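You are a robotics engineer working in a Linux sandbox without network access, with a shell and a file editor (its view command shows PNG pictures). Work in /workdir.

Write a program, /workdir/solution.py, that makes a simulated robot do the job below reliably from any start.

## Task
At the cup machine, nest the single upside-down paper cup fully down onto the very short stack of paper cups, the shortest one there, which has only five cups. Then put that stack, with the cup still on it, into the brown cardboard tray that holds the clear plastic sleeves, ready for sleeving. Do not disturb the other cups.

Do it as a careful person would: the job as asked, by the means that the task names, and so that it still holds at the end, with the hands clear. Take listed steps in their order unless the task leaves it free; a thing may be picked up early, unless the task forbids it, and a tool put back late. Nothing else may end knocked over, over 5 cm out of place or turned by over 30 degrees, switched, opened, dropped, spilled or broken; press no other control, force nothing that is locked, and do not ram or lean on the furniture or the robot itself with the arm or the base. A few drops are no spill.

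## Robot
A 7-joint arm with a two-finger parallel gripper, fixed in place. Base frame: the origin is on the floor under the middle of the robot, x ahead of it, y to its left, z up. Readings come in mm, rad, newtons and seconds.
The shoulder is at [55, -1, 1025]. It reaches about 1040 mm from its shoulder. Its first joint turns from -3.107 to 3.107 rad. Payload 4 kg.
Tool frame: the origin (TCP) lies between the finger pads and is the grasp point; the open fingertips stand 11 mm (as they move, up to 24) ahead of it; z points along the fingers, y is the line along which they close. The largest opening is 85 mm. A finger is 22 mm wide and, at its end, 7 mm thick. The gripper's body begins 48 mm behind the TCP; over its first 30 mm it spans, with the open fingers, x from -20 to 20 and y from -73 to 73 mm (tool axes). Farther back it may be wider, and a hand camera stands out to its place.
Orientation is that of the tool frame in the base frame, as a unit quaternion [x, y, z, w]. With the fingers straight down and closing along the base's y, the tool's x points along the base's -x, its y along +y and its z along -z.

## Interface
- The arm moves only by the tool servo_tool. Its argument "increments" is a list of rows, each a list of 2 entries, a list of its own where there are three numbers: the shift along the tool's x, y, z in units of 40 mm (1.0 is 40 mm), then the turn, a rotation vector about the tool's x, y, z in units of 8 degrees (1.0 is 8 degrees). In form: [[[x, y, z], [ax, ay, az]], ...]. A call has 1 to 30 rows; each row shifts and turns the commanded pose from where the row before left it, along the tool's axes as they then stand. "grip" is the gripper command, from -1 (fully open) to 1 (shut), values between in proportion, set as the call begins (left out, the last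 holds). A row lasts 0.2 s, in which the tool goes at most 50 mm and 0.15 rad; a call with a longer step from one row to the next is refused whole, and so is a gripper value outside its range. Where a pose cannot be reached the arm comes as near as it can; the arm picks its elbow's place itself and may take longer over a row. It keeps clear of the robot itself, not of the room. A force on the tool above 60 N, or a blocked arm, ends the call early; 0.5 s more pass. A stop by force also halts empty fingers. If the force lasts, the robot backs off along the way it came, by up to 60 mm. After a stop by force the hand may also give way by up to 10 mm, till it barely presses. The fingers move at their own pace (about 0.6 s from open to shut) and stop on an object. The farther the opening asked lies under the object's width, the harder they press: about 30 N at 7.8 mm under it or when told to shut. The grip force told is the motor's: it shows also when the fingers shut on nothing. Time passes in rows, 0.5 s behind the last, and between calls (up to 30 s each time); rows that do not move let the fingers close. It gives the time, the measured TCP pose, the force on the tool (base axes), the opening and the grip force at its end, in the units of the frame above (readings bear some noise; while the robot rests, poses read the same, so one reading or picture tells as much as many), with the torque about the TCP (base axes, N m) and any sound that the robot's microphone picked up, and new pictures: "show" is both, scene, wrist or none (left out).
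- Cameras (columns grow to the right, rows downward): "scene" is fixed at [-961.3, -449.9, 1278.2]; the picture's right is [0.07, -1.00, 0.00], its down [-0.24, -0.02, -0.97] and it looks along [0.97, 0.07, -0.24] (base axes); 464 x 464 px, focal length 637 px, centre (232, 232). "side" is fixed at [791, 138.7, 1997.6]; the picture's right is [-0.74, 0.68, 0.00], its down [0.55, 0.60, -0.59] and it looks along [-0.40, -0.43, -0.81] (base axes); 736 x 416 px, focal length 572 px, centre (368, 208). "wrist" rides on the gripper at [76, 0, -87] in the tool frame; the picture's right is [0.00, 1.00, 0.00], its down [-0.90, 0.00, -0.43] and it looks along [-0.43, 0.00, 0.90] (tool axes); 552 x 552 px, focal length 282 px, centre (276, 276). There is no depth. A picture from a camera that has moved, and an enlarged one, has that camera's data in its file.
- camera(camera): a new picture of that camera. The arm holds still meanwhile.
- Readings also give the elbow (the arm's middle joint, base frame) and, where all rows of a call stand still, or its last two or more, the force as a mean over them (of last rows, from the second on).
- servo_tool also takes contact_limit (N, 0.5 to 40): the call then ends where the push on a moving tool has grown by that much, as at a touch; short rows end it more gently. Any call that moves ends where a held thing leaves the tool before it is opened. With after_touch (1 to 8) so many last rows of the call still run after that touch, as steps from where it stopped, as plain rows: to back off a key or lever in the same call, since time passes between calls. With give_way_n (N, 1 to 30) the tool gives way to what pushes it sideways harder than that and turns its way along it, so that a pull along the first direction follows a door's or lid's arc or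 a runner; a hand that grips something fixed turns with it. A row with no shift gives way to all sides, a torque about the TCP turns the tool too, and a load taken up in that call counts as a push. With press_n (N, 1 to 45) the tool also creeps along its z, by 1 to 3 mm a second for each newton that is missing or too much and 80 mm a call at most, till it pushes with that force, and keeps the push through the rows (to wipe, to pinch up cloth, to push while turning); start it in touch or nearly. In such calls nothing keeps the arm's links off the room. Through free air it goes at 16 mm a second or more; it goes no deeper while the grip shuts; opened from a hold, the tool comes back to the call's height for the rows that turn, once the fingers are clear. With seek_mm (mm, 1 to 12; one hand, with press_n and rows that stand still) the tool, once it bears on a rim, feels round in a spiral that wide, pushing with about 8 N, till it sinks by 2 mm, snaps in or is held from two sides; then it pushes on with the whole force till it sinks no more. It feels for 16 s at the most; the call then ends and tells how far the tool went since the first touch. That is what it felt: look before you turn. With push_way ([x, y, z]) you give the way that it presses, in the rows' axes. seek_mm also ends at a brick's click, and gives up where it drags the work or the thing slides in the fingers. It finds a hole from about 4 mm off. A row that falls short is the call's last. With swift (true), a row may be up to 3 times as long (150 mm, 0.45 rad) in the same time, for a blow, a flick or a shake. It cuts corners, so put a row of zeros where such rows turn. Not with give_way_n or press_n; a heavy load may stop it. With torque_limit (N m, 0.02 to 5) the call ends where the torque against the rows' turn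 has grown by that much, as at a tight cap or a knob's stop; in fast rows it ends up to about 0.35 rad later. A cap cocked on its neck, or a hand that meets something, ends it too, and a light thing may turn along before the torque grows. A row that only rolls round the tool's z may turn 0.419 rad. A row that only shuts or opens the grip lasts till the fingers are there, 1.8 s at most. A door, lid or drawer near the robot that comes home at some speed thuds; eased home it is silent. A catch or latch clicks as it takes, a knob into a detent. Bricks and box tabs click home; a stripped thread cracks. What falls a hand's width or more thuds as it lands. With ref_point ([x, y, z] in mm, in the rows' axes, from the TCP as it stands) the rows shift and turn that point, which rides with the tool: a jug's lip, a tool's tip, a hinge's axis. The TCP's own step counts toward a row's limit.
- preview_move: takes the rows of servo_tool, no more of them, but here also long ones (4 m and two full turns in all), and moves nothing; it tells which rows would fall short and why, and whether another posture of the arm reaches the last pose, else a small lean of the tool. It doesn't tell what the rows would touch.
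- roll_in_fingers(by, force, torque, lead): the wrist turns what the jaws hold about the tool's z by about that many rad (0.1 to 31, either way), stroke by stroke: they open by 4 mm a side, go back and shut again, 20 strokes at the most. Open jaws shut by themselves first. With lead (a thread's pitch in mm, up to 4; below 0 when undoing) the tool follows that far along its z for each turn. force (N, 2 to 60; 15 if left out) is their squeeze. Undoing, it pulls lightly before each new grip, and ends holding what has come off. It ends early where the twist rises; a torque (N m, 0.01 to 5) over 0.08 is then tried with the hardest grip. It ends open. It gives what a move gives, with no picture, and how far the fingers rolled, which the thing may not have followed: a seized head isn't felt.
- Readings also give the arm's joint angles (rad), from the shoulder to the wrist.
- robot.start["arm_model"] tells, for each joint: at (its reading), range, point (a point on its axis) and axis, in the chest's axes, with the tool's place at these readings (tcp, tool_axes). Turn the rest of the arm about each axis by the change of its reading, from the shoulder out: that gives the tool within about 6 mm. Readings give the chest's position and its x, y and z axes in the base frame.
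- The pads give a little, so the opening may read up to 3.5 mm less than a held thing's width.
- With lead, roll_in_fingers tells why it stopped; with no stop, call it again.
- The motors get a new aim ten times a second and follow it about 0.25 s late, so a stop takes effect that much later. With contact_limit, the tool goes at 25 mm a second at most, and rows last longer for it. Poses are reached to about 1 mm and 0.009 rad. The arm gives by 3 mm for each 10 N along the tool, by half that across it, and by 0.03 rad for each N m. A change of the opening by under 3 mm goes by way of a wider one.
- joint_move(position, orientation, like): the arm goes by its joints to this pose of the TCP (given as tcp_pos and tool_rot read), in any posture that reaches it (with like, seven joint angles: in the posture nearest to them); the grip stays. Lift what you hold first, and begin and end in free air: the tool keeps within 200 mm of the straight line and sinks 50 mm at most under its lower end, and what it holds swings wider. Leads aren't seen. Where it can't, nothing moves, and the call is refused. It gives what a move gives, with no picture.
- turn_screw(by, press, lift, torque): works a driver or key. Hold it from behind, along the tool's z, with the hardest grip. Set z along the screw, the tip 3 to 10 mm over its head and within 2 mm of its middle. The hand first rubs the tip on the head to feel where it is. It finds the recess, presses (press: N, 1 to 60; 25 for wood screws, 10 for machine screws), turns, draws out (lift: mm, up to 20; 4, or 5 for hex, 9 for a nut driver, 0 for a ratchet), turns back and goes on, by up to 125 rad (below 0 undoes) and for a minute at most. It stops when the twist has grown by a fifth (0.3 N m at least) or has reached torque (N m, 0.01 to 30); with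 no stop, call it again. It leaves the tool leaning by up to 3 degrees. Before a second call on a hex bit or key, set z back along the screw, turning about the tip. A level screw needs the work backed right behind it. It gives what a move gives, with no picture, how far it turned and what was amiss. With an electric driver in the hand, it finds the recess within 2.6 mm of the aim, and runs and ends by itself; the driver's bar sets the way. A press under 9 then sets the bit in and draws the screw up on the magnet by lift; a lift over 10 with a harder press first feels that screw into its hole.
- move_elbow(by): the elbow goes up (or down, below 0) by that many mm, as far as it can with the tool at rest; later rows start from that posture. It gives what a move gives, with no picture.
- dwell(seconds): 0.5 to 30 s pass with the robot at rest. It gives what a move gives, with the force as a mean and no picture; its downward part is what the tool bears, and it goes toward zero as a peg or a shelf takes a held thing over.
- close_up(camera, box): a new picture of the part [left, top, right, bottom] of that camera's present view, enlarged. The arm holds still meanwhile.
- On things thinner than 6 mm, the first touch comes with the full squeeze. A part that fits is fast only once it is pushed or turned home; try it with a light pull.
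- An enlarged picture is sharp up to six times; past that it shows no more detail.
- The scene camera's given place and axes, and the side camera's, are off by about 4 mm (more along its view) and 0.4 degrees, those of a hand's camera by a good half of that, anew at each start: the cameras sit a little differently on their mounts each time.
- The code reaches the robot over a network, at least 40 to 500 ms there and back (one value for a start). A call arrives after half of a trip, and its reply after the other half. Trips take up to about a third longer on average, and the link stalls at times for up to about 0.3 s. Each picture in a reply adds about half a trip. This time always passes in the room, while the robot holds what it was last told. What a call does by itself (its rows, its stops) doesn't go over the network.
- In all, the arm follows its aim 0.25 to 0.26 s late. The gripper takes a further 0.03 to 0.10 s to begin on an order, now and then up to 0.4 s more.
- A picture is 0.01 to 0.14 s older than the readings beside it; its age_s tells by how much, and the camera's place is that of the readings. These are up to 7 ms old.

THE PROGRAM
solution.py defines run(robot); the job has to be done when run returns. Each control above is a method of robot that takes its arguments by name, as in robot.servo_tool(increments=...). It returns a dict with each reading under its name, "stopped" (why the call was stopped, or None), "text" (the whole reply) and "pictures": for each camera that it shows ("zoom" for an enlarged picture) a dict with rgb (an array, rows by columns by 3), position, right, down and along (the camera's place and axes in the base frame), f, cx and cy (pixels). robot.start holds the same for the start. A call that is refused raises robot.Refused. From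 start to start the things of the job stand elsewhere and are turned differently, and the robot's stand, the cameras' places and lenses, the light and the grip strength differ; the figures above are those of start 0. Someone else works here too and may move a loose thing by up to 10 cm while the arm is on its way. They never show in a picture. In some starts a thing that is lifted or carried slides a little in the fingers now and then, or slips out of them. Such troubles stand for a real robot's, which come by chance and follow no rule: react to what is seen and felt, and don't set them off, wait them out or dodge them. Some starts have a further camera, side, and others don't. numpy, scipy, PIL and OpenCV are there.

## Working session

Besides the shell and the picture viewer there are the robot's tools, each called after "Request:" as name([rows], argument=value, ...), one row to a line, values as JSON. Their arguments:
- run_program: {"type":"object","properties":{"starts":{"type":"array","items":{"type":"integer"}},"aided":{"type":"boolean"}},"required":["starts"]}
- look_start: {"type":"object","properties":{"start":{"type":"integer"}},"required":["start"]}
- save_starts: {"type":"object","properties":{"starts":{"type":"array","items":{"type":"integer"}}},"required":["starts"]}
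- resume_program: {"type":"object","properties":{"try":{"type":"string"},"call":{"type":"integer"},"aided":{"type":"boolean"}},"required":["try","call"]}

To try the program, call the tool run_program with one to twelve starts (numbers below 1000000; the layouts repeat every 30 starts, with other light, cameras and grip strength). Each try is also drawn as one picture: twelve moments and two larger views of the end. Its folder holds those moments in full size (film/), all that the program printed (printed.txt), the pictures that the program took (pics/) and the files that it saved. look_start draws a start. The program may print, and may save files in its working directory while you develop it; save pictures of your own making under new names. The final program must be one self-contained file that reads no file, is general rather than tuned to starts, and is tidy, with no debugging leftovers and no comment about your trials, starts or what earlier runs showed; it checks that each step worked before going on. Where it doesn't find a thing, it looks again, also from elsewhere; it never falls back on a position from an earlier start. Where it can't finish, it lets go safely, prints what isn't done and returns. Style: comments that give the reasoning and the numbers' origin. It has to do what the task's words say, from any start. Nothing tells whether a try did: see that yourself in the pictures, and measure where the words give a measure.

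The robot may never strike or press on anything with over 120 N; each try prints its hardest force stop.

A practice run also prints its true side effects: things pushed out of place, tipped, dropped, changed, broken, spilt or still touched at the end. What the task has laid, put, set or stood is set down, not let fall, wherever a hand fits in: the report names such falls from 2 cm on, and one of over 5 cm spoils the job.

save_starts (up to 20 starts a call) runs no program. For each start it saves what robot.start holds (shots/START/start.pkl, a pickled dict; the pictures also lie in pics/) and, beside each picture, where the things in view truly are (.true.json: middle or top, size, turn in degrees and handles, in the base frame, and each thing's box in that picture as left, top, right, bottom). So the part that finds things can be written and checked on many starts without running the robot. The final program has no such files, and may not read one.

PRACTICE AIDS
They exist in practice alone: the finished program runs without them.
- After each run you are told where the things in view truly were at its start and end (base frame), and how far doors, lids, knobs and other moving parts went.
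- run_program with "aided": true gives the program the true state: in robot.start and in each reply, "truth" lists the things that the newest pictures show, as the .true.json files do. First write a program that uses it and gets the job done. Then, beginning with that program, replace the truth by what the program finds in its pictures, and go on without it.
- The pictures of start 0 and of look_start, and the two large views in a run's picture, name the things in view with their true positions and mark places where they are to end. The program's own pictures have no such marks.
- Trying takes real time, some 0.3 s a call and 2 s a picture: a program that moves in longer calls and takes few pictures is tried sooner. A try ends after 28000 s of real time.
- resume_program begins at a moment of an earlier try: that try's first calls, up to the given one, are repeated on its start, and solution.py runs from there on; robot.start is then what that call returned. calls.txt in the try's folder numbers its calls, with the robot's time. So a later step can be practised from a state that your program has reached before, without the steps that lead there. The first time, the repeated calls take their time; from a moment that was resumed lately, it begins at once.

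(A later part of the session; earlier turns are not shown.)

```bash
cd /workdir && sed -n 1,560p main.py
```

```text
"""Nest the single paper cup onto the shortest stack, then stand that stack in the cardboard tray.

The hand camera first finds the machine by its yellow guard.  From then on everything is in the
machine's frame, in mm and degrees: the origin lies on the floor under the front right corner of
the deck, x runs into the machine, y to the left and z up.  Only the machine's fixed shape and the
shapes of a cup and of the tray are known beforehand (all measured in hand-camera pictures); where
the cups and the tray are is looked up, and looked up again just before the hand closes in.
"""
import contextlib
import itertools
from typing import NamedTuple

import cv2
import numpy as np
from scipy import ndimage, signal
from scipy.spatial.transform import Rotation

UP = np.array([0.0, 0.0, 1.0])
COMPASS = np.arange(0, 360, 10)


class Setback(Exception):
    """A step did not work out; the job goes on from a fresh look at the machine."""


# ---------------------------------------------------------------------------------------- geometry

def unit(v):
    return v / np.maximum(np.linalg.norm(v, axis=-1, keepdims=True), 1e-9)


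def grid(*axes):
    """Every combination of the given values, one per row."""
    return np.stack(np.meshgrid(*axes, indexing="ij"), -1).reshape(-1, len(axes)).astype(float)


def span(reach, step):
    return np.arange(-(reach // step), reach // step + 1) * step


def heading(degrees):
    angle = np.radians(degrees)
    return np.stack([np.cos(angle), np.sin(angle), 0 * angle], -1)


def bearing(v):
    return np.degrees(np.arctan2(v[1], v[0]))


def leaning(lean, toward):
    """The direction that leans from the vertical by lean, toward a compass direction."""
    return np.sin(np.radians(lean)) * heading(toward) + np.cos(np.radians(lean)) * UP


def turn_z(degrees):
    return Rotation.from_euler("z", degrees, degrees=True).as_matrix()


def placed(points, places):
    """The points of a shape, once for each of the places (x, y, turn about z)."""
    c, s = np.cos(np.radians(places[:, 2:3])), np.sin(np.radians(places[:, 2:3]))
    x, y, z = np.transpose(points)
    return np.stack([places[:, :1] + c * x - s * y, places[:, 1:2] + s * x + c * y, 0 * c + z], -1)


def scores(score, tries):
    return np.concatenate([score(part) for part in np.array_split(tries, len(tries) // 4000 + 1)])


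def best_of(score, tries, count=1):
    return tries[np.argsort(-scores(score, tries))[:count]]


def climb(score, starts, steps, grids=3):
    """Walk uphill from the starts on ever finer grids, of which only the best third goes on to the
    next; gives the highest summit and its score."""
    offsets = grid(*((0, -step, step) if step else [0] for step in steps))
    for level in range(grids):
        for _ in range(10):
            tries = starts[:, None] + offsets / 2 ** level
            way = scores(score, np.vstack(tries)).reshape(len(tries), -1).argmax(1)
            starts = np.unique(tries[np.arange(len(tries)), way], axis=0)
            if not way.any():
                break
        starts = best_of(score, starts, len(starts) // 3 + 1)
    return starts[0], score(starts)[0]


def tool_axes(az, tilt):
    """The tool's axes as columns.  The fingers close level, across the compass direction az, and
    lean toward az by tilt; the camera sits on the side away from az."""
    lean = Rotation.from_euler("y", -tilt, degrees=True).as_matrix()
    return turn_z(az) @ lean @ np.diag([-1.0, 1.0, -1.0])


class Pose(NamedTuple):
    at: np.ndarray
    az: float
    tilt: float

    @property
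    def axes(self):
        return tool_axes(self.az, self.tilt)

    def shifted(self, by):
        return self._replace(at=self.at + by)

    def backed(self, mm):
        return self.shifted(-mm * self.axes[:, 2])


# ------------------------------------------------------------------------------------ what is where

LEDGE, DECK, SLEEVES = 750.0, 935.0, 761.0      # heights of the surfaces that cups stand on
CUP, STACK, NESTED = 50.0, 70.8, 75.0           # heights of one cup, of the stack, of both nested
RIM_RADIUS, BASE_RADIUS = 25.2, 18.9            # a cup's open end and its closed end
WALL_TAPER = 0.102                              # radius gained per mm from the closed end
DISC_RADIUS, DISC_DEPTH = 17.4, 3.8             # the white disc sunk into the closed end
TRAY_TOP = 815.0
LYING, MOUTH_UP = 97.0, 180.0                   # leans after a fall; the taper adds 7 degrees


# Obstacles are upright prisms: (x, y, turn, half length, half width, rounding, top).
def block(x0, x1, y0, y1, top):
    return (x0 + x1) / 2, (y0 + y1) / 2, 0, (x1 - x0) / 2, (y1 - y0) / 2, 0, top


def bar(a, b, radius, top):
    run = np.subtract(b, a)[:2]
    return a[0] + run[0] / 2, a[1] + run[1] / 2, bearing(run), np.hypot(*run) / 2, 0, radius, top


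MACHINE = [
    block(-169, 400, -512, 900, LEDGE),
    block(0, 400, 0, 900, DECK),
    block(21, 108, 135, 280, 1040),             # yellow guard
    block(21, 105, 119, 315, 938),              # its foot plate
    block(53, 400, 173, 258, 1400),             # the lever that rises out of it
    block(83, 105, 36, 94, 959),                # start and stop buttons
    bar((23, 23), (54, 40), 7, 975),            # lifting eye, at its widest
    bar((30, 27), (47, 37), 7, 991),            # lifting eye, its crown
    block(190, 400, -270, 173, 1100),           # rails at the back
    block(30, 400, -520, -300, 1400),           # feeder behind the tray
    block(-177, 400, -900, -512, 1500),         # cabinet on the right
    block(-169, 0, 360, 900, 1000),             # the ledge beyond the survey counts as full of stacks
]

# Between the lifting eye and the guard, at the deck's front, both fingers fit beside the stack.
DECK_FRONT = np.array([26.0, 85.0, DECK])


def foot_height(lean, height):
    """How far above the surface the middle of the open end is when cups rest with this lean."""
    across, along = abs(np.sin(np.radians(lean))), np.cos(np.radians(lean))
    return max(RIM_RADIUS * across, BASE_RADIUS * across - height * along)


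class Cups(NamedTuple):
    """A cup or a stack: the middle of its open end, its length, and how its closed end leans."""
    foot: np.ndarray
    height: float
    lean: float = 0.0
    toward: float = 0.0

    @property
    def obstacle(self):
        end = self.foot + self.height * leaning(self.lean, self.toward)
        return bar(self.foot, end, RIM_RADIUS, max(self.foot[2], end[2]) + RIM_RADIUS * (abs(self.lean) == LYING))

    def apart(self, other):
        return np.linalg.norm((self.foot - other.foot)[:2])

    def grasps(self, hold):
        """The tool poses that take them in this hold: any az, unless they lie on their side."""
        if self.lean == LYING:
            return [hold.pose(self.foot, self.toward + 180, LYING), hold.pose(self.foot, self.toward, -LYING)]
        return [hold.pose(self.foot, az, self.lean) for az in COMPASS]


class Hold(NamedTuple):
    """How cups sit in the hand: their foot in the tool's frame, the tool's tilt at which they are
    upright, their length, and their width between the pads."""
    foot: np.ndarray
    tilt: float
    height: float
    width: float

    @property
    def axis(self):
        return tool_axes(0, self.tilt).T @ UP

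    def pose(self, foot, az, lean=0):
        """The tool pose that puts the cups on foot, upright or leaning away from az."""
        tilt = (self.tilt + lean + 180) % 360 - 180
        return Pose(foot - tool_axes(az, tilt) @ self.foot, az, tilt)


def hold_at(tilt, up, ahead, height, width):
    """The hold with the TCP `up` above the foot and the cups' axis `ahead` of it toward az."""
    return Hold(tool_axes(0, tilt).T @ (ahead, 0, -up), tilt, height, width)


# The pads reach 21 mm past the TCP and are 22 mm wide.  The cup is held by its upper two thirds,
# so that the fingers stay above the buttons and beside the eye when it goes onto the stack.
CUP_HOLDS = [hold_at(20, 38, 0, CUP, 45.5), hold_at(-40, 38, -5, CUP, 45.5)]
# Only the lowest 20 mm of the nested stack are the stack's own rims.  From the front at 45 degrees
# the pads reach down to 5 mm above the foot, which leaves room for the stack to slide in them; from
# above, the palm meets the top cup when they are 10 mm above it, so that is the second choice.  Where
# neither has room, the top cup is held as before: pushed home, it carries the stack.
STACK_HOLDS = [hold_at(-45, 28, -7, NESTED, 50), hold_at(20, 33, 0, NESTED, 50),
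               hold_at(20, 63, 0, NESTED, 45.5), hold_at(-40, 63, -5, NESTED, 45.5)]
HOVER = 60.0                                    # above its seat, the cup clears the stack by 14 mm
OPEN = 60.0                                     # 5 mm of play on each side of the rims
FINGERTIPS = grid((-11, 11), [0], [23.5])       # their edges in the tool's frame, 30 mm open


def fallen_holds(cups):
    """The holds for fallen cups, best first.  Tilts up to 76 degrees let the hand stand them up; the
    others serve to lay them where it can.  Mouth up, a hold near the rim keeps the fingers off the ledge."""
    up, tilts = (28, (52, 60, 68, 76, 86, 97, 110, 130)) if cups.lean == LYING else (18, (140, 125, 110))
    return [hold_at(side * tilt, up, side * 7, cups.height, 47.5) for tilt in tilts for side in (-1, 1)]


def filled(x, y, z, step):
    return grid(*(np.linspace(a, b, int(np.ceil((b - a) / step)) + 1) for a, b in (x, y, z)))


def hand_points(opening):
    """Points that fill the hand, in the tool's frame, from its data and from pictures of it."""
    half = opening / 2
    finger = np.vstack([filled((-11, 11), (half, half + 7), (-17, 21), 8),
                        filled((-13.5, 13.5), (half, half + 14), (-27, -4), 9),
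                        filled((-19, 19), (half - 5, half + 32), (-44, -24), 10)])
    return np.vstack([finger, finger * (1, -1, 1),
                      filled((-20, 20), (-70, 70), (-100, -48), 18),        # palm and linkage
                      filled((-55, 40), (-20, 20), (-125, -85), 20),        # connector box
                      filled((65, 100), (-14, 14), (-122, -87), 18),        # camera
                      filled((-38, 38), (-38, 38), (-300, -100), 38)])      # wrist


def load_points(hold):
    """The hand's points together with those of the cups that it holds."""
    around = RIM_RADIUS * heading(np.arange(0, 360, 30)) @ tool_axes(0, hold.tilt)
    rings = [hold.foot + up * hold.axis + around for up in (0, hold.height / 2, hold.height)]
    return np.vstack([hand_points(hold.width), *rings])


def gaps(points, poses, obstacles):
    """For each obstacle, how near the points come to it in any of the poses."""
    x, y, turn, half_length, half_width, rounding, top = np.transpose(obstacles)
    nearest = np.full(len(obstacles), np.inf)
    for pose in poses:
        p = points @ pose.axes.T + pose.at
        local = ((p[:, :1] - x) + 1j * (p[:, 1:2] - y)) * np.exp(-1j * np.radians(turn))
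        flat = np.hypot(np.maximum(abs(local.real) - half_length, 0),
                        np.maximum(abs(local.imag) - half_width, 0)) - rounding
        distance = np.hypot(np.maximum(flat, 0), np.maximum(p[:, 2:] - top, 0))
        nearest = np.minimum(nearest, distance.min(0))
    return nearest


# ------------------------------------------------------------------------------------------- seeing

class View:
    """A hand-camera picture with its camera, in the arm's working frame."""

    def __init__(self, picture, arm):
        self.rgb = np.asarray(picture["rgb"], np.float32)
        self.tcp, self.tool = arm.measured()
        self.eye = (np.array(picture["position"]) - arm.origin) @ arm.rot + self.tool @ arm.eye_shift
        self.axes = np.array([picture[name] for name in ("right", "down", "along")]) @ arm.rot
        self.f = picture["f"]
        self.centre = np.array([picture["cx"], picture["cy"]]) - 0.5
        # The weakest channel tells white paper from yellow and brown; its logarithm makes
        # contrasts independent of the light.
        self.white = np.log(self.rgb.min(2) + 20)
        self.warm = np.maximum(self.rgb[..., 0] - self.rgb[..., 2], 0)

    def project(self, points):
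        p = (points - self.eye) @ self.axes.T
        return self.centre + self.f * p[..., :2] / np.maximum(p[..., 2:], 1e-3)

    def on_plane(self, pixel, z):
        ray = np.append((pixel - self.centre) / self.f, 1) @ self.axes
        return self.eye + ray * (z - self.eye[2]) / ray[2]


def blurred(image, sigma):
    return cv2.GaussianBlur(image, (0, 0), sigma)


def read(image, pixels):
    return ndimage.map_coordinates(image, [pixels[..., 1], pixels[..., 0]], order=1)


def step_score(view, image, edges, gap):
    """A function that tells, for places (x, y, turn) of a shape, by how much the image rises across
    the shape's edges.  An edge is (start, end, the way to its high side); gap is in mm."""
    points = np.vstack([np.linspace(a, b, 12) for a, b, _ in edges])
    across = np.repeat([(*way, 0) for _, _, way in edges], 12, 0) * gap
    image = blurred(image, 0.35 * gap)

    def score(places, shift=0):
        high, low = (read(image, view.project(placed(points + side, places) - shift))
                     for side in (across, -across))
        return (high - low).mean(1)
    return score


# The guard's outline about the middle of its U-shaped top; the high side is the yellow one.
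GUARD_MIDDLE = np.array([45.0, 207.0, 0.0])
GUARD_EDGES = [
    ((-10.5, -55, 1040), (-10.5, 0, 1040), (-1, 0)),        # back of the front wall
    ((-10.5, 2, 1040), (-10.5, 57, 1040), (-1, 0)),
    ((-24, -67, DECK), (-24, 68, DECK), (1, 0)),            # its foot
    ((-9, 72.5, 1040), (55, 72.5, 1040), (0, -1)),          # left wall
    ((-5, 61.5, 1040), (55, 61.5, 1040), (0, 1)),
    ((-21, -72, 1040), (15, -72, 1040), (0, 1)),            # right wall
    ((-7, -58.5, 1040), (7, -58.5, 1040), (0, -1)),
]
GUARD_FITS = 0.52       # the guard in full view scores 0.6 to 0.8, a sunlit carton up to 0.45


def yellow_patches(view):
    """For each large patch of the guard's colour: its middle pixel, and the picture's yellowness
    scaled so that this patch reads about 1."""
    hue, saturation, value = cv2.split(cv2.cvtColor(blurred(view.rgb, 0.8), cv2.COLOR_RGB2HSV))
    paint = (hue > 26) & (hue < 54) & (saturation > 0.55) & (value > 50)    # the paint's hue is 36
    count, labels, stats, middles = cv2.connectedComponentsWithStats(paint.astype(np.uint8))
    for i in range(1, count):
        if stats[i, cv2.CC_STAT_AREA] > 800:
            yield middles[i], np.minimum(view.warm / np.percentile(view.warm[labels == i], 60), 1)


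def find_guard(view):
    """The best place (x, y, turn) for the guard, its score, and the yellowness it was found in."""
    best = None, 0, None
    for middle, yellow in yellow_patches(view):
        score = step_score(view, yellow, GUARD_EDGES, 5)
        x, y, _ = view.on_plane(middle, 1000)
        facing = bearing((x, y) - view.eye[:2])
        tries = grid(x + span(48, 6), y + span(48, 6), facing + span(84, 6))
        place, value = climb(score, best_of(score, tries), (3, 3, 3))
        if value > best[1]:
            best = place, value, yellow
    return best


def refine_guard(views):
    """The guard's place together with the error of the camera's place on the hand.  That error, a
    few mm, turns with the hand, so views taken with the hand turned differently tell it apart."""
    finds = [find_guard(view) for view in views]
    if min(value for _, value, _ in finds) < GUARD_FITS:
        raise Setback("the yellow guard is not where it seemed to be")
    fit = np.append(np.mean([place for place, _, _ in finds], 0), (0, 0, 0))
    for gap in (4, 2):
        each = [step_score(view, yellow, GUARD_EDGES, gap) for view, (_, _, yellow) in zip(views, finds)]
        fit, _ = climb(lambda fits: sum(score(fits[:, :3], (fits[:, 3:] @ view.tool.T)[:, None])
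                                        for view, score in zip(views, each)),
                       fit[None], np.array([1, 1, 0.3, 1, 1, 1]) * gap / 4)
    return fit[:3], fit[3:]


# The tray about the middle of its pile of sleeves: the inside of its brown rim, and the pale pile.
TRAY_RIM = [
    ((-123, 77, TRAY_TOP), (102, 75, TRAY_TOP), (0, 1)),
    ((107, 71, TRAY_TOP), (145, -68, TRAY_TOP), (0.96, 0.26)),
    ((132, -92, TRAY_TOP), (-68, -98, TRAY_TOP), (0, -1)),
    ((-91, -87, TRAY_TOP), (-127, 76, TRAY_TOP), (-0.98, -0.21)),
]
TRAY_PILE = [
    ((-95, 42, SLEEVES), (95, 58, SLEEVES), (0.08, -1)),
    ((104, 50, SLEEVES), (111, -30, SLEEVES), (-1, -0.08)),
]


def find_tray(view, around, reach, swing):
    """The tray's place (x, y, turn) within reach and swing of around, and its score."""
    rim = step_score(view, np.minimum(view.warm / 40, 1), TRAY_RIM, 5)
    pile = step_score(view, view.white, TRAY_PILE, 6)

    def score(places):
        return rim(places) + 0.2 * pile(places)
    tries = around + grid(span(reach, 6), span(reach, 6), span(swing, 4))
    return climb(score, best_of(score, tries), (3, 3, 2))


def tray_walls(place):
    ends = placed([end for a, b, _ in TRAY_RIM for end in (a, b)], place[None])[0]
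    return [bar(a, b, 3, TRAY_TOP + 2) for a, b in zip(ends, np.roll(ends, -1, 0))]


def find_tops(views):
    """The closed ends (x, y, z) of all standing cups and stacks.  Each view is laid onto level
    planes 5 mm apart; at the right height a smooth bright disc shows at one spot in all of them."""
    xs, ys, zs = np.arange(-200, 200, 2), np.arange(-520, 460, 2), np.arange(785, 1045, 5)
    dx, dy = np.mgrid[-24:25:2, -24:25:2]
    ring = np.exp(-0.5 * ((np.hypot(dx, dy) - BASE_RADIUS) / 1.2) ** 2)
    ring /= ring.sum() * BASE_RADIUS
    inside = np.hypot(dx, dy) < 12
    kernels = np.array([ring * dx, ring * dy, -1.0 * inside / inside.sum()], np.float32)
    whites = [blurred(view.white, 0.8) for view in views]
    corners = grid((0, len(xs) - 1), (0, len(ys) - 1)).astype(np.float32)
    votes = []
    for z in zs:
        each = []
        for view, white in zip(views, whites):
            pixels = view.project(grid(xs[[0, -1]], ys[[0, -1]], [z])).astype(np.float32)
            warp = cv2.getPerspectiveTransform(pixels, corners[:, ::-1].copy())
            gx, gy = np.gradient(cv2.warpPerspective(white, warp, (len(ys), len(xs))))
            steep = np.sqrt(gx * gx + gy * gy)
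            slopes = np.array([gx, gy, steep]) / (steep + 0.05)
            each.append(signal.fftconvolve(slopes, kernels, "same", axes=(1, 2)).sum(0))
        # Two views agree by chance now and then, three hardly ever; the others may be blocked.
        votes.append(np.sort(each, 0)[-3:-1].mean(0))
    best, level = np.max(votes, 0), np.argmax(votes, 0)
    tops = []
    while best.max() > 0.22:
        i, j = np.unravel_index(best.argmax(), best.shape)
        tops.append(np.array([xs[i], ys[j], zs[level[i, j]]], float))
        best[np.hypot(xs[:, None] - xs[i], ys - ys[j]) < 2 * BASE_RADIUS] = 0
    return tops


def outline(feet, axes, height, eye):
    """The edges that cups show to the eye, each as points, the outward and the lengthwise direction
    there, whether it is in sight, and whether its inner side is sure to be the brighter one."""
    feet, axes = feet[:, None], axes[:, None]
    level = ((eye - feet) * axes).sum(-1, keepdims=True)
    near = unit(eye - feet - level * axes)
    side = np.cross(axes, near)
    distance = np.maximum(((eye - feet) * near).sum(-1, keepdims=True), 1)
    graze = np.arccos(np.clip((BASE_RADIUS + WALL_TAPER * (height - level)) / distance, -1, 1))

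    def arc(radius, up, middle, half):
        angle = middle + half * np.linspace(-1, 1, 14)[:, None]
        out = np.cos(angle) * near + np.sin(angle) * side
        return feet + up * axes + radius * out, out, np.cross(axes, out)

    def flank(angle):
        out = np.cos(angle) * near + np.sin(angle) * side
        down = np.linspace(3, CUP - 8, 8)[:, None]
        points = feet + (height - down) * axes + (BASE_RADIUS + WALL_TAPER * down) * out
        return points, out, WALL_TAPER * out - axes

    from_above = level > height
    return [(*arc(BASE_RADIUS, height, np.pi * from_above, 1.5), True, True),
            (*arc(DISC_RADIUS, height - DISC_DEPTH, np.pi, 1.3), from_above, True),
            (*arc(RIM_RADIUS, 0.6, np.pi * (level < 0), 1.5), True, False),
            (*flank(graze), graze < 2.6, False),
            (*flank(-graze), graze < 2.6, False)]


def outline_score(view, blur):
    """A function that tells, from 0 to 1, how well outlines of cups lie on edges in the picture."""
    down, right = np.gradient(blurred(view.white, blur))
    slope = (right + 1j * down) * blur

    def score(feet, axes, height):
        total = count = 0
        edges = outline(feet, np.broadcast_to(axes, feet.shape), np.reshape(height, (-1, 1, 1)), view.eye)
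        for points, out, along, seen, brighter in edges:
            pixels = view.project(points)
            normal = 1j * ((view.project(points + along) - pixels) @ (1, 1j))
            normal *= np.sign((normal.conj() * ((view.project(points + out) - pixels) @ (1, 1j))).real)
            g = read(slope, pixels)
            fall = -(g * normal.conj()).real / (abs(normal) + 1e-9)
            fall = np.maximum(fall, 0 if brighter else -0.5 * fall)
            weight = np.broadcast_to(seen, points.shape)[..., 0]
            # An edge counts by its direction and, only up to a contrast of some 15 %, by its strength.
            total = total + (weight * fall ** 2 / (abs(g) + 1e-6) / (abs(g) + 0.05)).sum(1)
            count = count + weight.sum(1)
        return total / count
    return score


FITS = 0.5              # from close by, true outlines score 0.6 to 0.85
CHANCE_FITS = 0.42      # and chance ones stay under 0.4
FALLEN_FITS = 0.62      # from afar, the sides of the tall stacks score up to 0.6 as a fallen cup


def fit_outline(views, shape, tries, steps):
    """Fit the parameters that shape turns into feet, axes and heights, in the two views that show
    them best.  The closed end has several edges close together and a single climb may settle on the
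    wrong one, so the hundred tries that do best in blurred pictures all climb in the sharp ones."""
    def score_with(blur):
        each = [outline_score(view, blur) for view in views]
        return lambda fits: np.sort([score(*shape(fits)) for score in each], 0)[-2:].mean(0)
    return climb(score_with(1.0), best_of(score_with(2.5), tries, 100), steps, grids=5)


def fit_cups(views, like, tries):
    """Cups as long and leaning as like, fitted from the tries (x, y, z, toward), and their score."""
    fit, value = fit_outline(views, lambda fits: (fits[:, :3], leaning(like.lean, fits[:, 3]), like.height),
                             tries, (1.6, 1.6, 1.6, 4 * (like.lean == LYING)))
    return like._replace(foot=fit[:3], toward=fit[3]), value


def fit_near(views, cups, reach):
    """The cups within reach of where they were, and their score."""
    return fit_cups(views, cups, (*cups.foot, cups.toward) + grid(span(reach, 2), span(reach, 2), [0], [0]))


def fit_fallen(views, spots, height):
    """Cups of this length on their side or mouth up on one of the spots, and their score."""
    finds = []
    for lean, towards in ((LYING, COMPASS[::2]), (MOUTH_UP, [0])):
        feet = spots + foot_height(lean, height) * UP
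        tries = np.vstack([np.insert(feet, 3, toward, axis=1) for toward in towards])
        finds.append(fit_cups(views, Cups(None, height, lean), tries))
    return max(finds, key=lambda find: find[1])


def find_hold(view, hold):
    """The hold as the picture shows it, or None.  Flat pads let the cups shift and swing only in
    their own plane."""
    def shape(fits):
        axes = np.stack([-np.sin(np.radians(fits[:, 3])), 0 * fits[:, 3], -np.cos(np.radians(fits[:, 3]))], -1)
        return view.tcp + fits[:, :3] @ view.tool.T, axes @ view.tool.T, hold.height
    tries = (*hold.foot, hold.tilt) + grid(span(18, 2), [0], span(18, 2), span(15, 3))
    fit, value = fit_outline([view], shape, tries, (1.6, 0.8, 1.6, 2))
    return hold._replace(foot=fit[:3], tilt=fit[3]) if value > FITS else None


# ------------------------------------------------------------------------------------------ the arm

SHOULDER = np.array([60.0, 0.0, 1025.0])        # on the first joint's axis, in the base frame
UPPER_ARM, FOREARM, HAND = 421.0, 314.4, 309.5  # shoulder to elbow to wrist to TCP, from the arm model
CAMERA_ON_HAND = np.array([76.0, 0.0, -87.0])
STILL = [[0, 0, 0], [0, 0, 0]]


class Arm:
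    """Moves the tool in a working frame: the base frame at first, the machine's once it is found."""

    def __init__(self, robot):
        self.robot = robot
        self.rot, self.origin, self.eye_shift = np.eye(3), np.zeros(3), np.zeros(3)
        self.reply = robot.start
        self.asked = 85.0
        self.aim = self.measured()      # rows add to the commanded pose, so that is tracked

    def reframe(self, rot, origin):
        """Change to a frame given in the present one."""
        self.aim = (self.aim[0] - origin) @ rot, rot.T @ self.aim[1]
        self.rot, self.origin = self.rot @ rot, self.origin + self.rot @ origin

    def measured(self):
        return ((np.array(self.reply["tcp_pos"]) - self.origin) @ self.rot,
                self.rot.T @ Rotation.from_quat(self.reply["tool_rot"]).as_matrix())

    @property
    def pose(self):
        at, axes = self.aim
        az = bearing(axes[:, 1]) - 90
        return Pose(at, az, np.degrees(np.arctan2(axes[:, 2] @ heading(az), -axes[2, 2])))

    @property
    def shoulder(self):
        return (SHOULDER - self.origin) @ self.rot
```

```bash
cd /workdir && sed -n 560,1100p main.py
```

```text
        return (SHOULDER - self.origin) @ self.rot

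    @property
    def holding(self):
        """Empty fingers arrive at the opening asked for and then press no more."""
        return self.reply["gripper_force"] > 3 and self.reply["opening"] > self.asked

    def twist(self, pose):
        """az counted from the direction straight away from the robot, where the last joint ends."""
        return (pose.az - bearing(pose.at - self.shoulder)) % 360

    def raised_elbow(self, pose):
        """Where the elbow is for this pose when it is as high as it can be."""
        run = pose.backed(HAND).at - self.shoulder
        stretch = np.linalg.norm(run)
        spread = np.arccos(np.clip((stretch ** 2 + UPPER_ARM ** 2 - FOREARM ** 2) / (2 * stretch * UPPER_ARM), -1, 1))
        slope = np.arcsin(run[2] / stretch) + spread
        return self.shoulder + UPPER_ARM * (np.cos(slope) * heading(bearing(run)) + np.sin(slope) * UP)

    def strain(self, pose):
        """By how many mm or degrees a pose lies beyond what the arm does well with its elbow up.  The
        limits keep a little short of the stretched arm's 735 mm, of the wrist's 117 degrees, and of a
        level hand, beyond which the forearm would come down to the height of the furniture."""
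        wrist = pose.backed(HAND).at
        stretch = np.linalg.norm(wrist - self.shoulder)
        bend = np.degrees(np.arccos(unit(wrist - self.raised_elbow(pose)) @ pose.axes[:, 2]))
        return max(stretch - 720, 280 - stretch, bend - 113, abs(self.twist(pose) - 180) - 140, abs(pose.tilt) - 80)

    def path(self, poses, step):
        """Poses from the present one through the given ones, a row's length apart.  The hand turns
        the way round that keeps the last joint off its end."""
        dense = []
        for a, b in zip([self.pose, *poses], poses):
            swing = (bearing(b.at - self.shoulder) - bearing(a.at - self.shoulder) + 180) % 360 - 180
            turn, lean = self.twist(b) - self.twist(a) + swing, b.tilt - a.tilt
            rows = int(np.ceil(max(np.linalg.norm(b.at - a.at) / step, np.hypot(turn, lean) / 7, 0.1)))
            dense += [Pose(a.at + (b.at - a.at) * t, a.az + turn * t, a.tilt + lean * t)
                      for t in np.arange(1, rows + 1) / rows]
        return dense

    def rows_to(self, pose):
        """The rows from the aim to a pose close by: one, unless a stop has left the tool askew."""
        at, axes = self.aim
        self.aim = pose.at, pose.axes
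        turn = Rotation.from_matrix(axes.T @ pose.axes).as_rotvec(degrees=True) / 8
        count = int(np.linalg.norm(turn)) + 1
        shifts = [(pose.at - at) @ axes / 40] + [np.zeros(3)] * (count - 1)
        return [[shift.tolist(), (turn / count).tolist()] for shift in shifts]

    def move(self, *poses, step=35, **options):
        """Go through the poses; gives the reason if the arm stopped on the way."""
        path = self.path(poses, step)
        while path:
            rows = []
            while path and len(rows) < 30:
                rows += self.rows_to(path.pop(0))
            try:
                self.reply = self.robot.servo_tool(increments=rows, **options)
            except self.robot.Refused as why:
                self.aim = self.measured()
                return str(why)
            at, axes = self.measured()
            slant = Rotation.from_matrix(axes @ self.aim[1].T).as_rotvec()
            if self.reply["stopped"] or np.linalg.norm(at - self.aim[0]) > 12 or np.linalg.norm(slant) > 0.07:
                self.aim = at, axes
                return self.reply["stopped"] or "the arm fell short"
            # Part of what the servo leaves is lasting and part is new with every move, so half of
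            # it is taken into the next one.
            self.aim = (self.aim[0] + at) / 2, Rotation.from_rotvec(slant / 2).as_matrix() @ self.aim[1]
        return None

    def go(self, *poses, **options):
        """A move that has to arrive."""
        stopped = self.move(*poses, **options)
        if stopped:
            raise Setback(stopped)

    def settle(self, pose, **options):
        """Go to a pose and take out what the servo leaves, which can be 2 or 3 mm."""
        for _ in range(4):
            self.go(pose, step=20, **options)
            if np.linalg.norm(self.measured()[0] - pose.at) < 1.3:
                break

    def grip(self, opening):
        self.asked = opening
        self.reply = self.robot.servo_tool(increments=[STILL] * 2, grip=1 - 2 * opening / 85)

    def look(self):
        """A picture is a little older than its readings, so the arm first comes to rest."""
        self.reply = self.robot.servo_tool(increments=[STILL], show="wrist")
        if not self.reply["pictures"]:
            self.reply = self.robot.camera(camera="wrist")
        return View(self.reply["pictures"]["wrist"], self)

    # The servo lets the elbow wander, most of all while the upper arm stands upright, and in the end
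    # a joint runs into its stop.  These two bring it back.

    def raise_elbow(self):
        sag = self.raised_elbow(self.pose)[2] - self.reply["elbow"][2]
        if sag > 30:
            with contextlib.suppress(self.robot.Refused):
                self.reply = self.robot.move_elbow(by=float(sag))

    def swing(self, pose):
        """Go through free air by the joints, to a posture with the elbow up and the wrist in
        mid-range; tells whether the robot found a way."""
        at, axes = self.origin + self.rot @ pose.at, self.rot @ pose.axes
        like = [np.radians(bearing(at - SHOULDER)), 0.2, 0, 1.3, 0, 1.6, np.radians(self.twist(pose) - 180)]
        try:
            self.reply = self.robot.joint_move(position=at.tolist(), like=like,
                                               orientation=Rotation.from_matrix(axes).as_quat().tolist())
        except self.robot.Refused:
            return False
        self.aim = self.measured()
        return not self.reply["stopped"]


# ------------------------------------------------------------------------------------------ the job

def camera_pose(x, y, z, az, tilt=-30):
    """The pose that puts the camera at a point; at a tilt of -25 it looks straight down."""
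    return Pose(np.array([x, y, z]) - tool_axes(az, tilt) @ CAMERA_ON_HAND, az, tilt)


# Looking poses, with the fingers well above the guard.  The survey of the ledge begins in the middle,
# where there is most room for a change of posture; its third pose is over the tray's end.
GUARD_VIEWS = [camera_pose(-140, 330, 1280, 180), camera_pose(-110, 240, 1280, 240),
               camera_pose(-110, 150, 1280, 120)]
LEDGE_VIEWS = [camera_pose(x, y, 1280, 180)
               for x, y in ((-180, -60), (-120, -220), (-190, -370), (-100, 130), (-140, 330))]
HIGH = 1170.0                                   # the TCP's height in those poses


class Job:
    def __init__(self, robot):
        self.arm = Arm(robot)
        self.cup = self.stack = self.tray = self.hold = None
        self.others = []                        # the tall stacks, as obstacles
        self.machine_found = self.nested = False
        self.handled = False                    # only then can cups have fallen over

    # Planning

    def obstacles(self, *wanted):
        """All that the hand must keep off: everything but the cups it is after."""
        loose = [cups.obstacle for cups in (self.cup, self.stack)
                 if cups and not any(cups is other for other in wanted)]
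        return MACHINE + self.others + loose + ([] if self.tray is None else tray_walls(self.tray))

    def clearest(self, options, obstacles, stages=lambda pose: [pose]):
        """The pose that leaves the open hand the most room in all its stages, or None if each is out
        of reach or within 2 mm of something.  Among equals, the one that needs the least turning."""
        best, lowest = None, np.inf
        hand = hand_points(OPEN)
        for pose in options:
            if max(map(self.arm.strain, stages(pose))) < 0:
                room = gaps(hand, stages(pose), obstacles)
                cost = (np.maximum(30 - room, 0) ** 2).sum()
                cost += 0.3 * abs(self.arm.twist(pose) - self.arm.twist(self.arm.pose))
                if room.min() > 2 and cost < lowest:
                    best, lowest = pose, cost
        return best

    def grasp_pose(self, cups, hold):
        return self.clearest(cups.grasps(hold), self.obstacles(cups),
                             lambda pose: [pose, pose.backed(30), pose.backed(70)])

    def nest_pose(self, hold):
        seat = self.stack.foot + (NESTED - CUP) * UP
        return self.clearest([hold.pose(seat, az) for az in np.arange(0, 360, 5)], self.obstacles(self.stack),
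                             lambda pose: [pose, pose.shifted(25 * UP), pose.shifted(HOVER * UP)])

    def travel(self, goal):
        """Go to a pose by the shortest of some simple routes (straight, or level at some height and
        perhaps drawn back from the machine) that stays within reach and keeps 25 mm from everything
        that neither of its ends is nearer to.  Failing that, the margins of the reach are used up."""
        start, obstacles = self.arm.pose, self.obstacles()
        points = load_points(self.hold) if self.hold else hand_points(self.arm.asked)
        needed = np.minimum(gaps(points, [start, goal], obstacles), 25) - 1
        allowed = max(self.arm.strain(start), self.arm.strain(goal), 0)
        routes = [[goal]]
        for z, back, turned in itertools.product(np.arange(min(start.at[2], goal.at[2]), HIGH + 35, 35),
                                                 (np.inf, -120, -190), ((start, goal), (start, start), (goal, goal))):
            routes.append([like._replace(at=np.array([min(end.at[0], back), end.at[1], z]))
                           for end, like in zip((start, goal), turned)] + [goal])
        routes.sort(key=lambda route: round(sum(np.linalg.norm(b.at - a.at) for a, b in zip([start, *route], route))))
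        for slack, route in itertools.product((1, 25), routes):
            path = self.arm.path(route, 20)
            if max(map(self.arm.strain, path)) < allowed + slack and all(
                    (gaps(points, [pose], obstacles) >= needed).all() for pose in path):
                for corner in route:
                    self.arm.go(corner)
                    self.check_hand()
                    self.arm.raise_elbow()
                return
        raise Setback("no clear way for the hand")

    # Looking

    def find_machine(self, shift):
        """Sweep the camera round the robot, at about the start pose's radius, until the guard shows."""
        arm = self.arm

        def lookout(direction):
            return Pose(arm.shoulder + shift + 380 * heading(direction) + 175 * UP, direction + 180, -45)

        def look_toward(direction):
            now = bearing(arm.pose.at - arm.shoulder)
            if not arm.swing(lookout(direction)):
                arm.go(*map(lookout, np.linspace(now, direction, int(abs(direction - now) / 10) + 2)))
            return find_guard(arm.look())[:2]

        arm.grip(85)
        start = bearing(arm.pose.at - arm.shoulder)
        for nudge, share in itertools.product((0, 5, -5), (0.5, 0.75, 0.25, 0)):
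            if arm.swing(lookout(share * start + nudge)):   # out of the start posture, whatever it is
                break
        for direction in (0, 45, -45, 90, -90, 135, -135, 22, -22, 68, -68):
            place, value = look_toward(direction)
            if 0.3 < value < GUARD_FITS:                    # perhaps it is at the picture's edge: face it
                place, value = look_toward(bearing(place[:2] - arm.shoulder[:2]))
            if value > GUARD_FITS:
                break
        else:
            raise Setback("the machine's yellow guard is nowhere to be seen")
        self.enter_frame(place)
        arm.swing(GUARD_VIEWS[0].shifted(shift))
        views = []
        for pose in GUARD_VIEWS:
            arm.go(pose.shifted(shift))
            views.append(arm.look())
        place, arm.eye_shift = refine_guard(views)
        self.enter_frame(place)
        self.machine_found = True

    def enter_frame(self, guard):
        rot = turn_z(guard[2])
        self.arm.reframe(rot, np.append(guard[:2], 0) - rot @ GUARD_MIDDLE)

    def in_tray(self, point):
        x, y, _ = (point - np.append(self.tray[:2], 0)) @ turn_z(self.tray[2])
        return abs(x) < 115 and -90 < y < 75

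    def floor_under(self, point):
        return DECK if point[0] > 0 and point[1] > 0 else SLEEVES if self.in_tray(point) else LEDGE

    def rested(self, cups):
        """The cups at the height that their surface gives them, which is surer than a picture's."""
        z = self.floor_under(cups.foot) + foot_height(cups.lean, cups.height)
        return cups._replace(foot=np.append(cups.foot[:2], z))

    def fallen(self, views, height, standing=None):
        """Search the ledge, the tray and the free part of the deck for cups that have fallen over.  From
        above, standing cups can pass for fallen ones: the stack's place is ruled out, and against a
        single cup that seems to stand, the better outline decides."""
        spots = np.vstack([grid(range(-166, 0, 6), range(-490, 340, 6)), grid(range(3, 190, 6), range(3, 120, 6))])
        found, value = fit_fallen(views, np.array([(*spot, self.floor_under((*spot, 0))) for spot in spots]), height)
        needed = max(FALLEN_FITS, fit_near(views, standing, 6)[1] if standing else 0)
        if value < needed or (self.stack and found.apart(self.stack) < 2 * BASE_RADIUS):
            return standing
        return self.rested(found)

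    def survey(self, shift):
        """Find the tray and all cups afresh.  The single cup and the short stack are told from the
        other stacks, which are 130 mm high or more, by their height above what they stand on."""
        self.arm.grip(85)
        self.travel(LEDGE_VIEWS[0].shifted(shift))
        views = []
        for pose in LEDGE_VIEWS:
            if not self.arm.swing(pose.shifted(shift)):
                self.travel(pose.shifted(shift))
            views.append(self.arm.look())
        self.tray, value = find_tray(views[2], np.append(views[2].eye[:2] + (80, 0), 0), 150, 28)
        if value < 0.3:
            self.tray = None
            raise Setback("the tray is not to be seen")
        self.cup = self.stack = None
        self.others = []
        for top in find_tops(views):
            foot = np.append(top[:2], self.floor_under(top))
            height = top[2] - foot[2]
            if abs(height - CUP) < 10 and not self.cup:
                self.cup = Cups(foot, CUP)
            elif abs(height - STACK) < 11 and not self.stack:
                self.stack = Cups(foot, NESTED if self.nested else STACK)
            elif height > CUP + 10:
                self.others.append(bar(top, top, RIM_RADIUS + 3, top[2] + 5))    # they lean a little
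        if self.handled and not self.stack:
            self.cup, self.stack = None, self.fallen(views, NESTED)
        elif self.handled and not self.nested:
            self.cup = self.fallen(views, CUP, self.cup)
        if not self.stack:
            raise Setback("the short stack is not to be seen")
        if self.nested and (self.cup or self.stack.lean):
            self.nested, self.stack = False, self.stack._replace(height=STACK)

    def look_again(self, view, cups):
        """Where the cups are in this view; someone may have moved them by up to 100 mm.  Half-hidden
        cups fit less well, which will do if nothing in that range fits better than their old place."""
        found, value = fit_near([view], cups, 12)
        if value < FITS:
            found, value = fit_near([view], cups, 110)
        if value < (CHANCE_FITS if found.apart(cups) < 8 else FITS):
            raise Setback("the cups are no longer where they were")
        return self.rested(found)

    def check_hand(self):
        if self.hold and not self.arm.holding:
            raise Setback("the cups slipped out of the fingers")

    def check_hold(self, view):
        self.check_hand()
        self.hold = find_hold(view, self.hold) or self.hold

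    # Handling

    def pick(self, name, holds):
        """Close the fingers on self.cup or self.stack, with the first of the holds that has room."""
        self.arm.grip(OPEN)
        for _ in range(4):
            cups = getattr(self, name)
            for hold in holds:
                pose = self.grasp_pose(cups, hold)
                if pose:
                    break
            else:
                raise Setback(f"no room for the fingers at the {name}")
            self.travel(pose.backed(70))
            seen = self.look_again(self.arm.look(), cups)
            setattr(self, name, seen)
            if seen.apart(cups) < 6:
                break
        else:
            raise Setback(f"the {name} does not stay in place")
        pose = hold.pose(seen.foot, pose.az + seen.toward - cups.toward, pose.tilt - hold.tilt)
        self.handled = True
        self.arm.settle(pose.backed(45))
        self.arm.settle(pose, contact_limit=5)
        # The squeeze is about 4 N for each mm under the width, but grippers differ: a weak one is
        # sent on to its limit, which it reaches 8 mm under.
        self.arm.grip(hold.width - 5.5)
        if self.arm.holding and self.arm.reply["gripper_force"] < 20:
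            self.arm.grip(hold.width - 9)
        if not self.arm.holding or abs(self.arm.reply["opening"] - hold.width) > 3.5:
            raise Setback(f"the fingers missed the {name}")
        self.hold = hold
        setattr(self, name, None)

    def lower(self, foot, az, force, lean=0):
        """Lower the held cups toward foot until they touch; gives how far above it they came to rest.
        They may have slid down in the fingers on the way, which a new picture shows."""
        touched = self.arm.move(self.hold.pose(foot - 20 * UP, az, lean), step=5, contact_limit=force)
        before, view = self.hold, self.arm.look()
        self.check_hold(view)
        if not touched:
            raise Setback("nothing was felt under the cups")
        return min((view.tcp + view.tool @ hold.foot)[2] for hold in (before, self.hold)) - foot[2]

    def release(self):
        self.hold = None
        self.arm.grip(OPEN)
        self.arm.go(self.arm.pose.backed(70), step=20)

    def nest(self):
        arm = self.arm
        self.pick("cup", [hold for hold in CUP_HOLDS if self.nest_pose(hold)])
        arm.go(arm.pose.shifted(60 * UP))
        for _ in range(4):
            # From beside the stack, one picture shows both it and the held cup, so what is left of
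            # the camera's error drops out of the step from one to the other.
            seated = self.nest_pose(self.hold)
            beside = seated and self.clearest(
                [seated.shifted(HOVER * UP + side * seated.axes[:, 1]) for side in (55, -55)], self.obstacles())
            if not beside:
                raise Setback("no room for the hand at the stack")
            self.travel(beside)
            view = arm.look()
            self.check_hold(view)
            before, self.stack = self.stack, self.look_again(view, self.stack)
            if self.stack.apart(before) > 10:
                continue
            seat = self.stack.foot + (NESTED - CUP) * UP
            arm.go(self.hold.pose(seat + HOVER * UP, seated.az), step=20)
            self.check_hold(arm.look())
            arm.settle(self.hold.pose(seat + HOVER * UP, seated.az))
            excess = self.lower(seat, seated.az, 6)
            if 2.5 < excess < 10:               # more than the pictures' error: push once more, harder
                excess = self.lower(seat, seated.az, 10)
            if excess < 6:
                break
            arm.go(self.hold.pose(seat + HOVER * UP, seated.az), step=10)
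        else:
            raise Setback("the cup does not go fully down on the stack")
        self.stack, self.nested = self.stack._replace(height=NESTED), True
        self.draw_forward()
        self.release()

    def draw_forward(self):
        """With the fingers still on its top cup, slide the stack to where it can be gripped low."""
        stack = self.stack
        if stack.foot[2] != DECK or stack.foot[0] > 70:
            return
        start = self.arm.pose.shifted(1.5 * UP)         # takes the pressure off the deck
        self.arm.go(start, start.shifted(DECK_FRONT - stack.foot), step=5)
        self.stack = stack._replace(foot=DECK_FRONT)

    def feel_for_cup(self):
        """No single cup is in sight, so it may be on the stack.  It adds only 4 mm, too little for the
        pictures; the fingertips, set on the edge of the closed end, press it home and feel the height."""
        arm = self.arm
        arm.grip(30)
        over = self.stack.foot + (NESTED + 35) * UP
        pose = self.clearest([Pose(over, az, tilt) for az in COMPASS for tilt in (0, 20)], self.obstacles(self.stack),
                             lambda pose: [pose.shifted(-20 * UP), pose.shifted(40 * UP)])
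        if not pose:
            raise Setback("no room for the hand at the stack")
        self.travel(pose.shifted(40 * UP))
        before, self.stack = self.stack, self.look_again(arm.look(), self.stack)
        if self.stack.apart(before) > 10:
            raise Setback("the stack is no longer where it was")
        pose = pose.shifted(self.stack.foot - before.foot)
        arm.settle(pose, contact_limit=6)
        arm.move(pose.shifted(-25 * UP), step=3, contact_limit=6)
        at, axes = arm.measured()
        height = (at + FINGERTIPS @ axes.T - self.stack.foot)[:, 2].min()
        arm.go(pose.shifted(40 * UP))
        if not (STACK + NESTED) / 2 < height < NESTED + 3:
            raise Setback("the single cup is neither in sight nor down on the stack")
        self.stack, self.nested = self.stack._replace(height=NESTED), True

    def deliver(self):
        arm = self.arm
        self.pick("stack", STACK_HOLDS)
        arm.go(arm.pose.shifted(12 * UP), step=10)
        arm.go(arm.pose.backed(50))
        spot = np.append(self.tray[:2], SLEEVES) + 10 * heading(self.tray[2])
        pose = self.clearest([self.hold.pose(spot, az) for az in COMPASS], self.obstacles(),
                             lambda pose: [pose, pose.backed(70), pose.shifted(150 * UP)])
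        if not pose:
            raise Setback("no room for the hand in the tray")
        self.travel(pose.shifted(150 * UP))
        view = arm.look()
        self.check_hold(view)
        # The hand hides most of the tray here: enough shows to confirm its place, not to search for it.
        if find_tray(view, self.tray, 6, 0)[1] < 0.12:
            raise Setback("the tray is no longer where it was")
        arm.settle(self.hold.pose(np.append(spot[:2], TRAY_TOP + 15), pose.az))
        if self.lower(spot, pose.az, 3) > 15:
            raise Setback("the stack met something above the sleeves")
        self.stack = Cups(spot, NESTED)
        self.release()

    def set_aside(self):
        """Put the held cups on the free part of the ledge: upright if the hold allows it, or else on
        their side along the ledge, where the hand has room to take them anew and stand them up."""
        self.arm.go(self.arm.pose.shifted(20 * UP))
        for lean, azs in ((0, COMPASS), (LYING, (90, 270)), (-LYING, (90, 270))):
            feet = grid([-90], (120, 170, 220), [LEDGE + foot_height(lean, self.hold.height)])
            pose = self.clearest([self.hold.pose(foot, az, lean) for foot in feet for az in azs], self.obstacles(),
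                                 lambda pose: [pose, pose.backed(70), pose.shifted(30 * UP)])
            if pose:
                break
        else:
            raise Setback("no room on the ledge")
        cups = Cups(pose.at + pose.axes @ self.hold.foot, self.hold.height, lean, pose.az + 180)
        self.travel(pose.shifted(30 * UP))
        self.check_hold(self.arm.look())
        if self.lower(cups.foot, pose.az, 3, lean) > 12:
            raise Setback("the hand met something above the ledge")
        self.others.append(cups.obstacle)       # until the next survey has found them

    def put_right(self, name):
        """Turn the fallen cup or stack toward upright; from mouth up, that takes two goes."""
        self.pick(name, fallen_holds(getattr(self, name)))
        self.set_aside()
        self.release()

    def free_hand(self):
        """After a setback: put down what is held, open the fingers and draw them back."""
        arm = self.arm
        arm.move(arm.pose)                      # a slip may be reported only by the next call
        if self.hold and arm.holding:
            try:
                self.set_aside()
            except Setback:
                if arm.holding:
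                    arm.move(arm.pose.shifted((LEDGE - arm.pose.at[2]) * UP), contact_limit=3)
        if self.hold and not arm.holding:
            self.nested = False                 # a fall may have parted the cup from the stack
        self.hold = None
        arm.grip(max(OPEN, arm.asked))
        if arm.pose.at[2] < HIGH - 70:
            arm.move(arm.pose.backed(70), contact_limit=10)

    def advance(self):
        """Do what the survey shows is left to do."""
        if self.stack.lean:
            self.put_right("stack")
        elif self.cup and self.cup.lean:
            self.put_right("cup")
        else:
            if self.cup:
                self.nest()
            elif not self.nested:
                self.feel_for_cup()
            if not self.in_tray(self.stack.foot):
                self.deliver()

    def work(self):
        """Every round begins with a survey, so the last one confirms that the job is done."""
        setbacks = []
        for attempt in range(12):
            shift = attempt % 3 * np.array([-20.0, 15.0, 0.0])      # each round looks from elsewhere
            try:
                if not self.machine_found:
                    self.find_machine(shift)
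                self.survey(shift)
                if self.nested and self.in_tray(self.stack.foot):
                    return
                self.advance()
            except Setback as why:
                print("Setback:", why)
                self.free_hand()
                setbacks.append(str(why))
                if setbacks.count(str(why)) > 3:
                    raise
        raise Setback("too many setbacks")


def run(robot):
    job = Job(robot)
    try:
        job.work()
        print("Done: the cup is nested on the short stack, and the stack stands in the tray.")
    except Setback as why:
        left = "" if job.nested else "the cup is not known to be nested, and "
        print(f"Not done: {left}the stack is not known to stand in the tray ({why}).")
```

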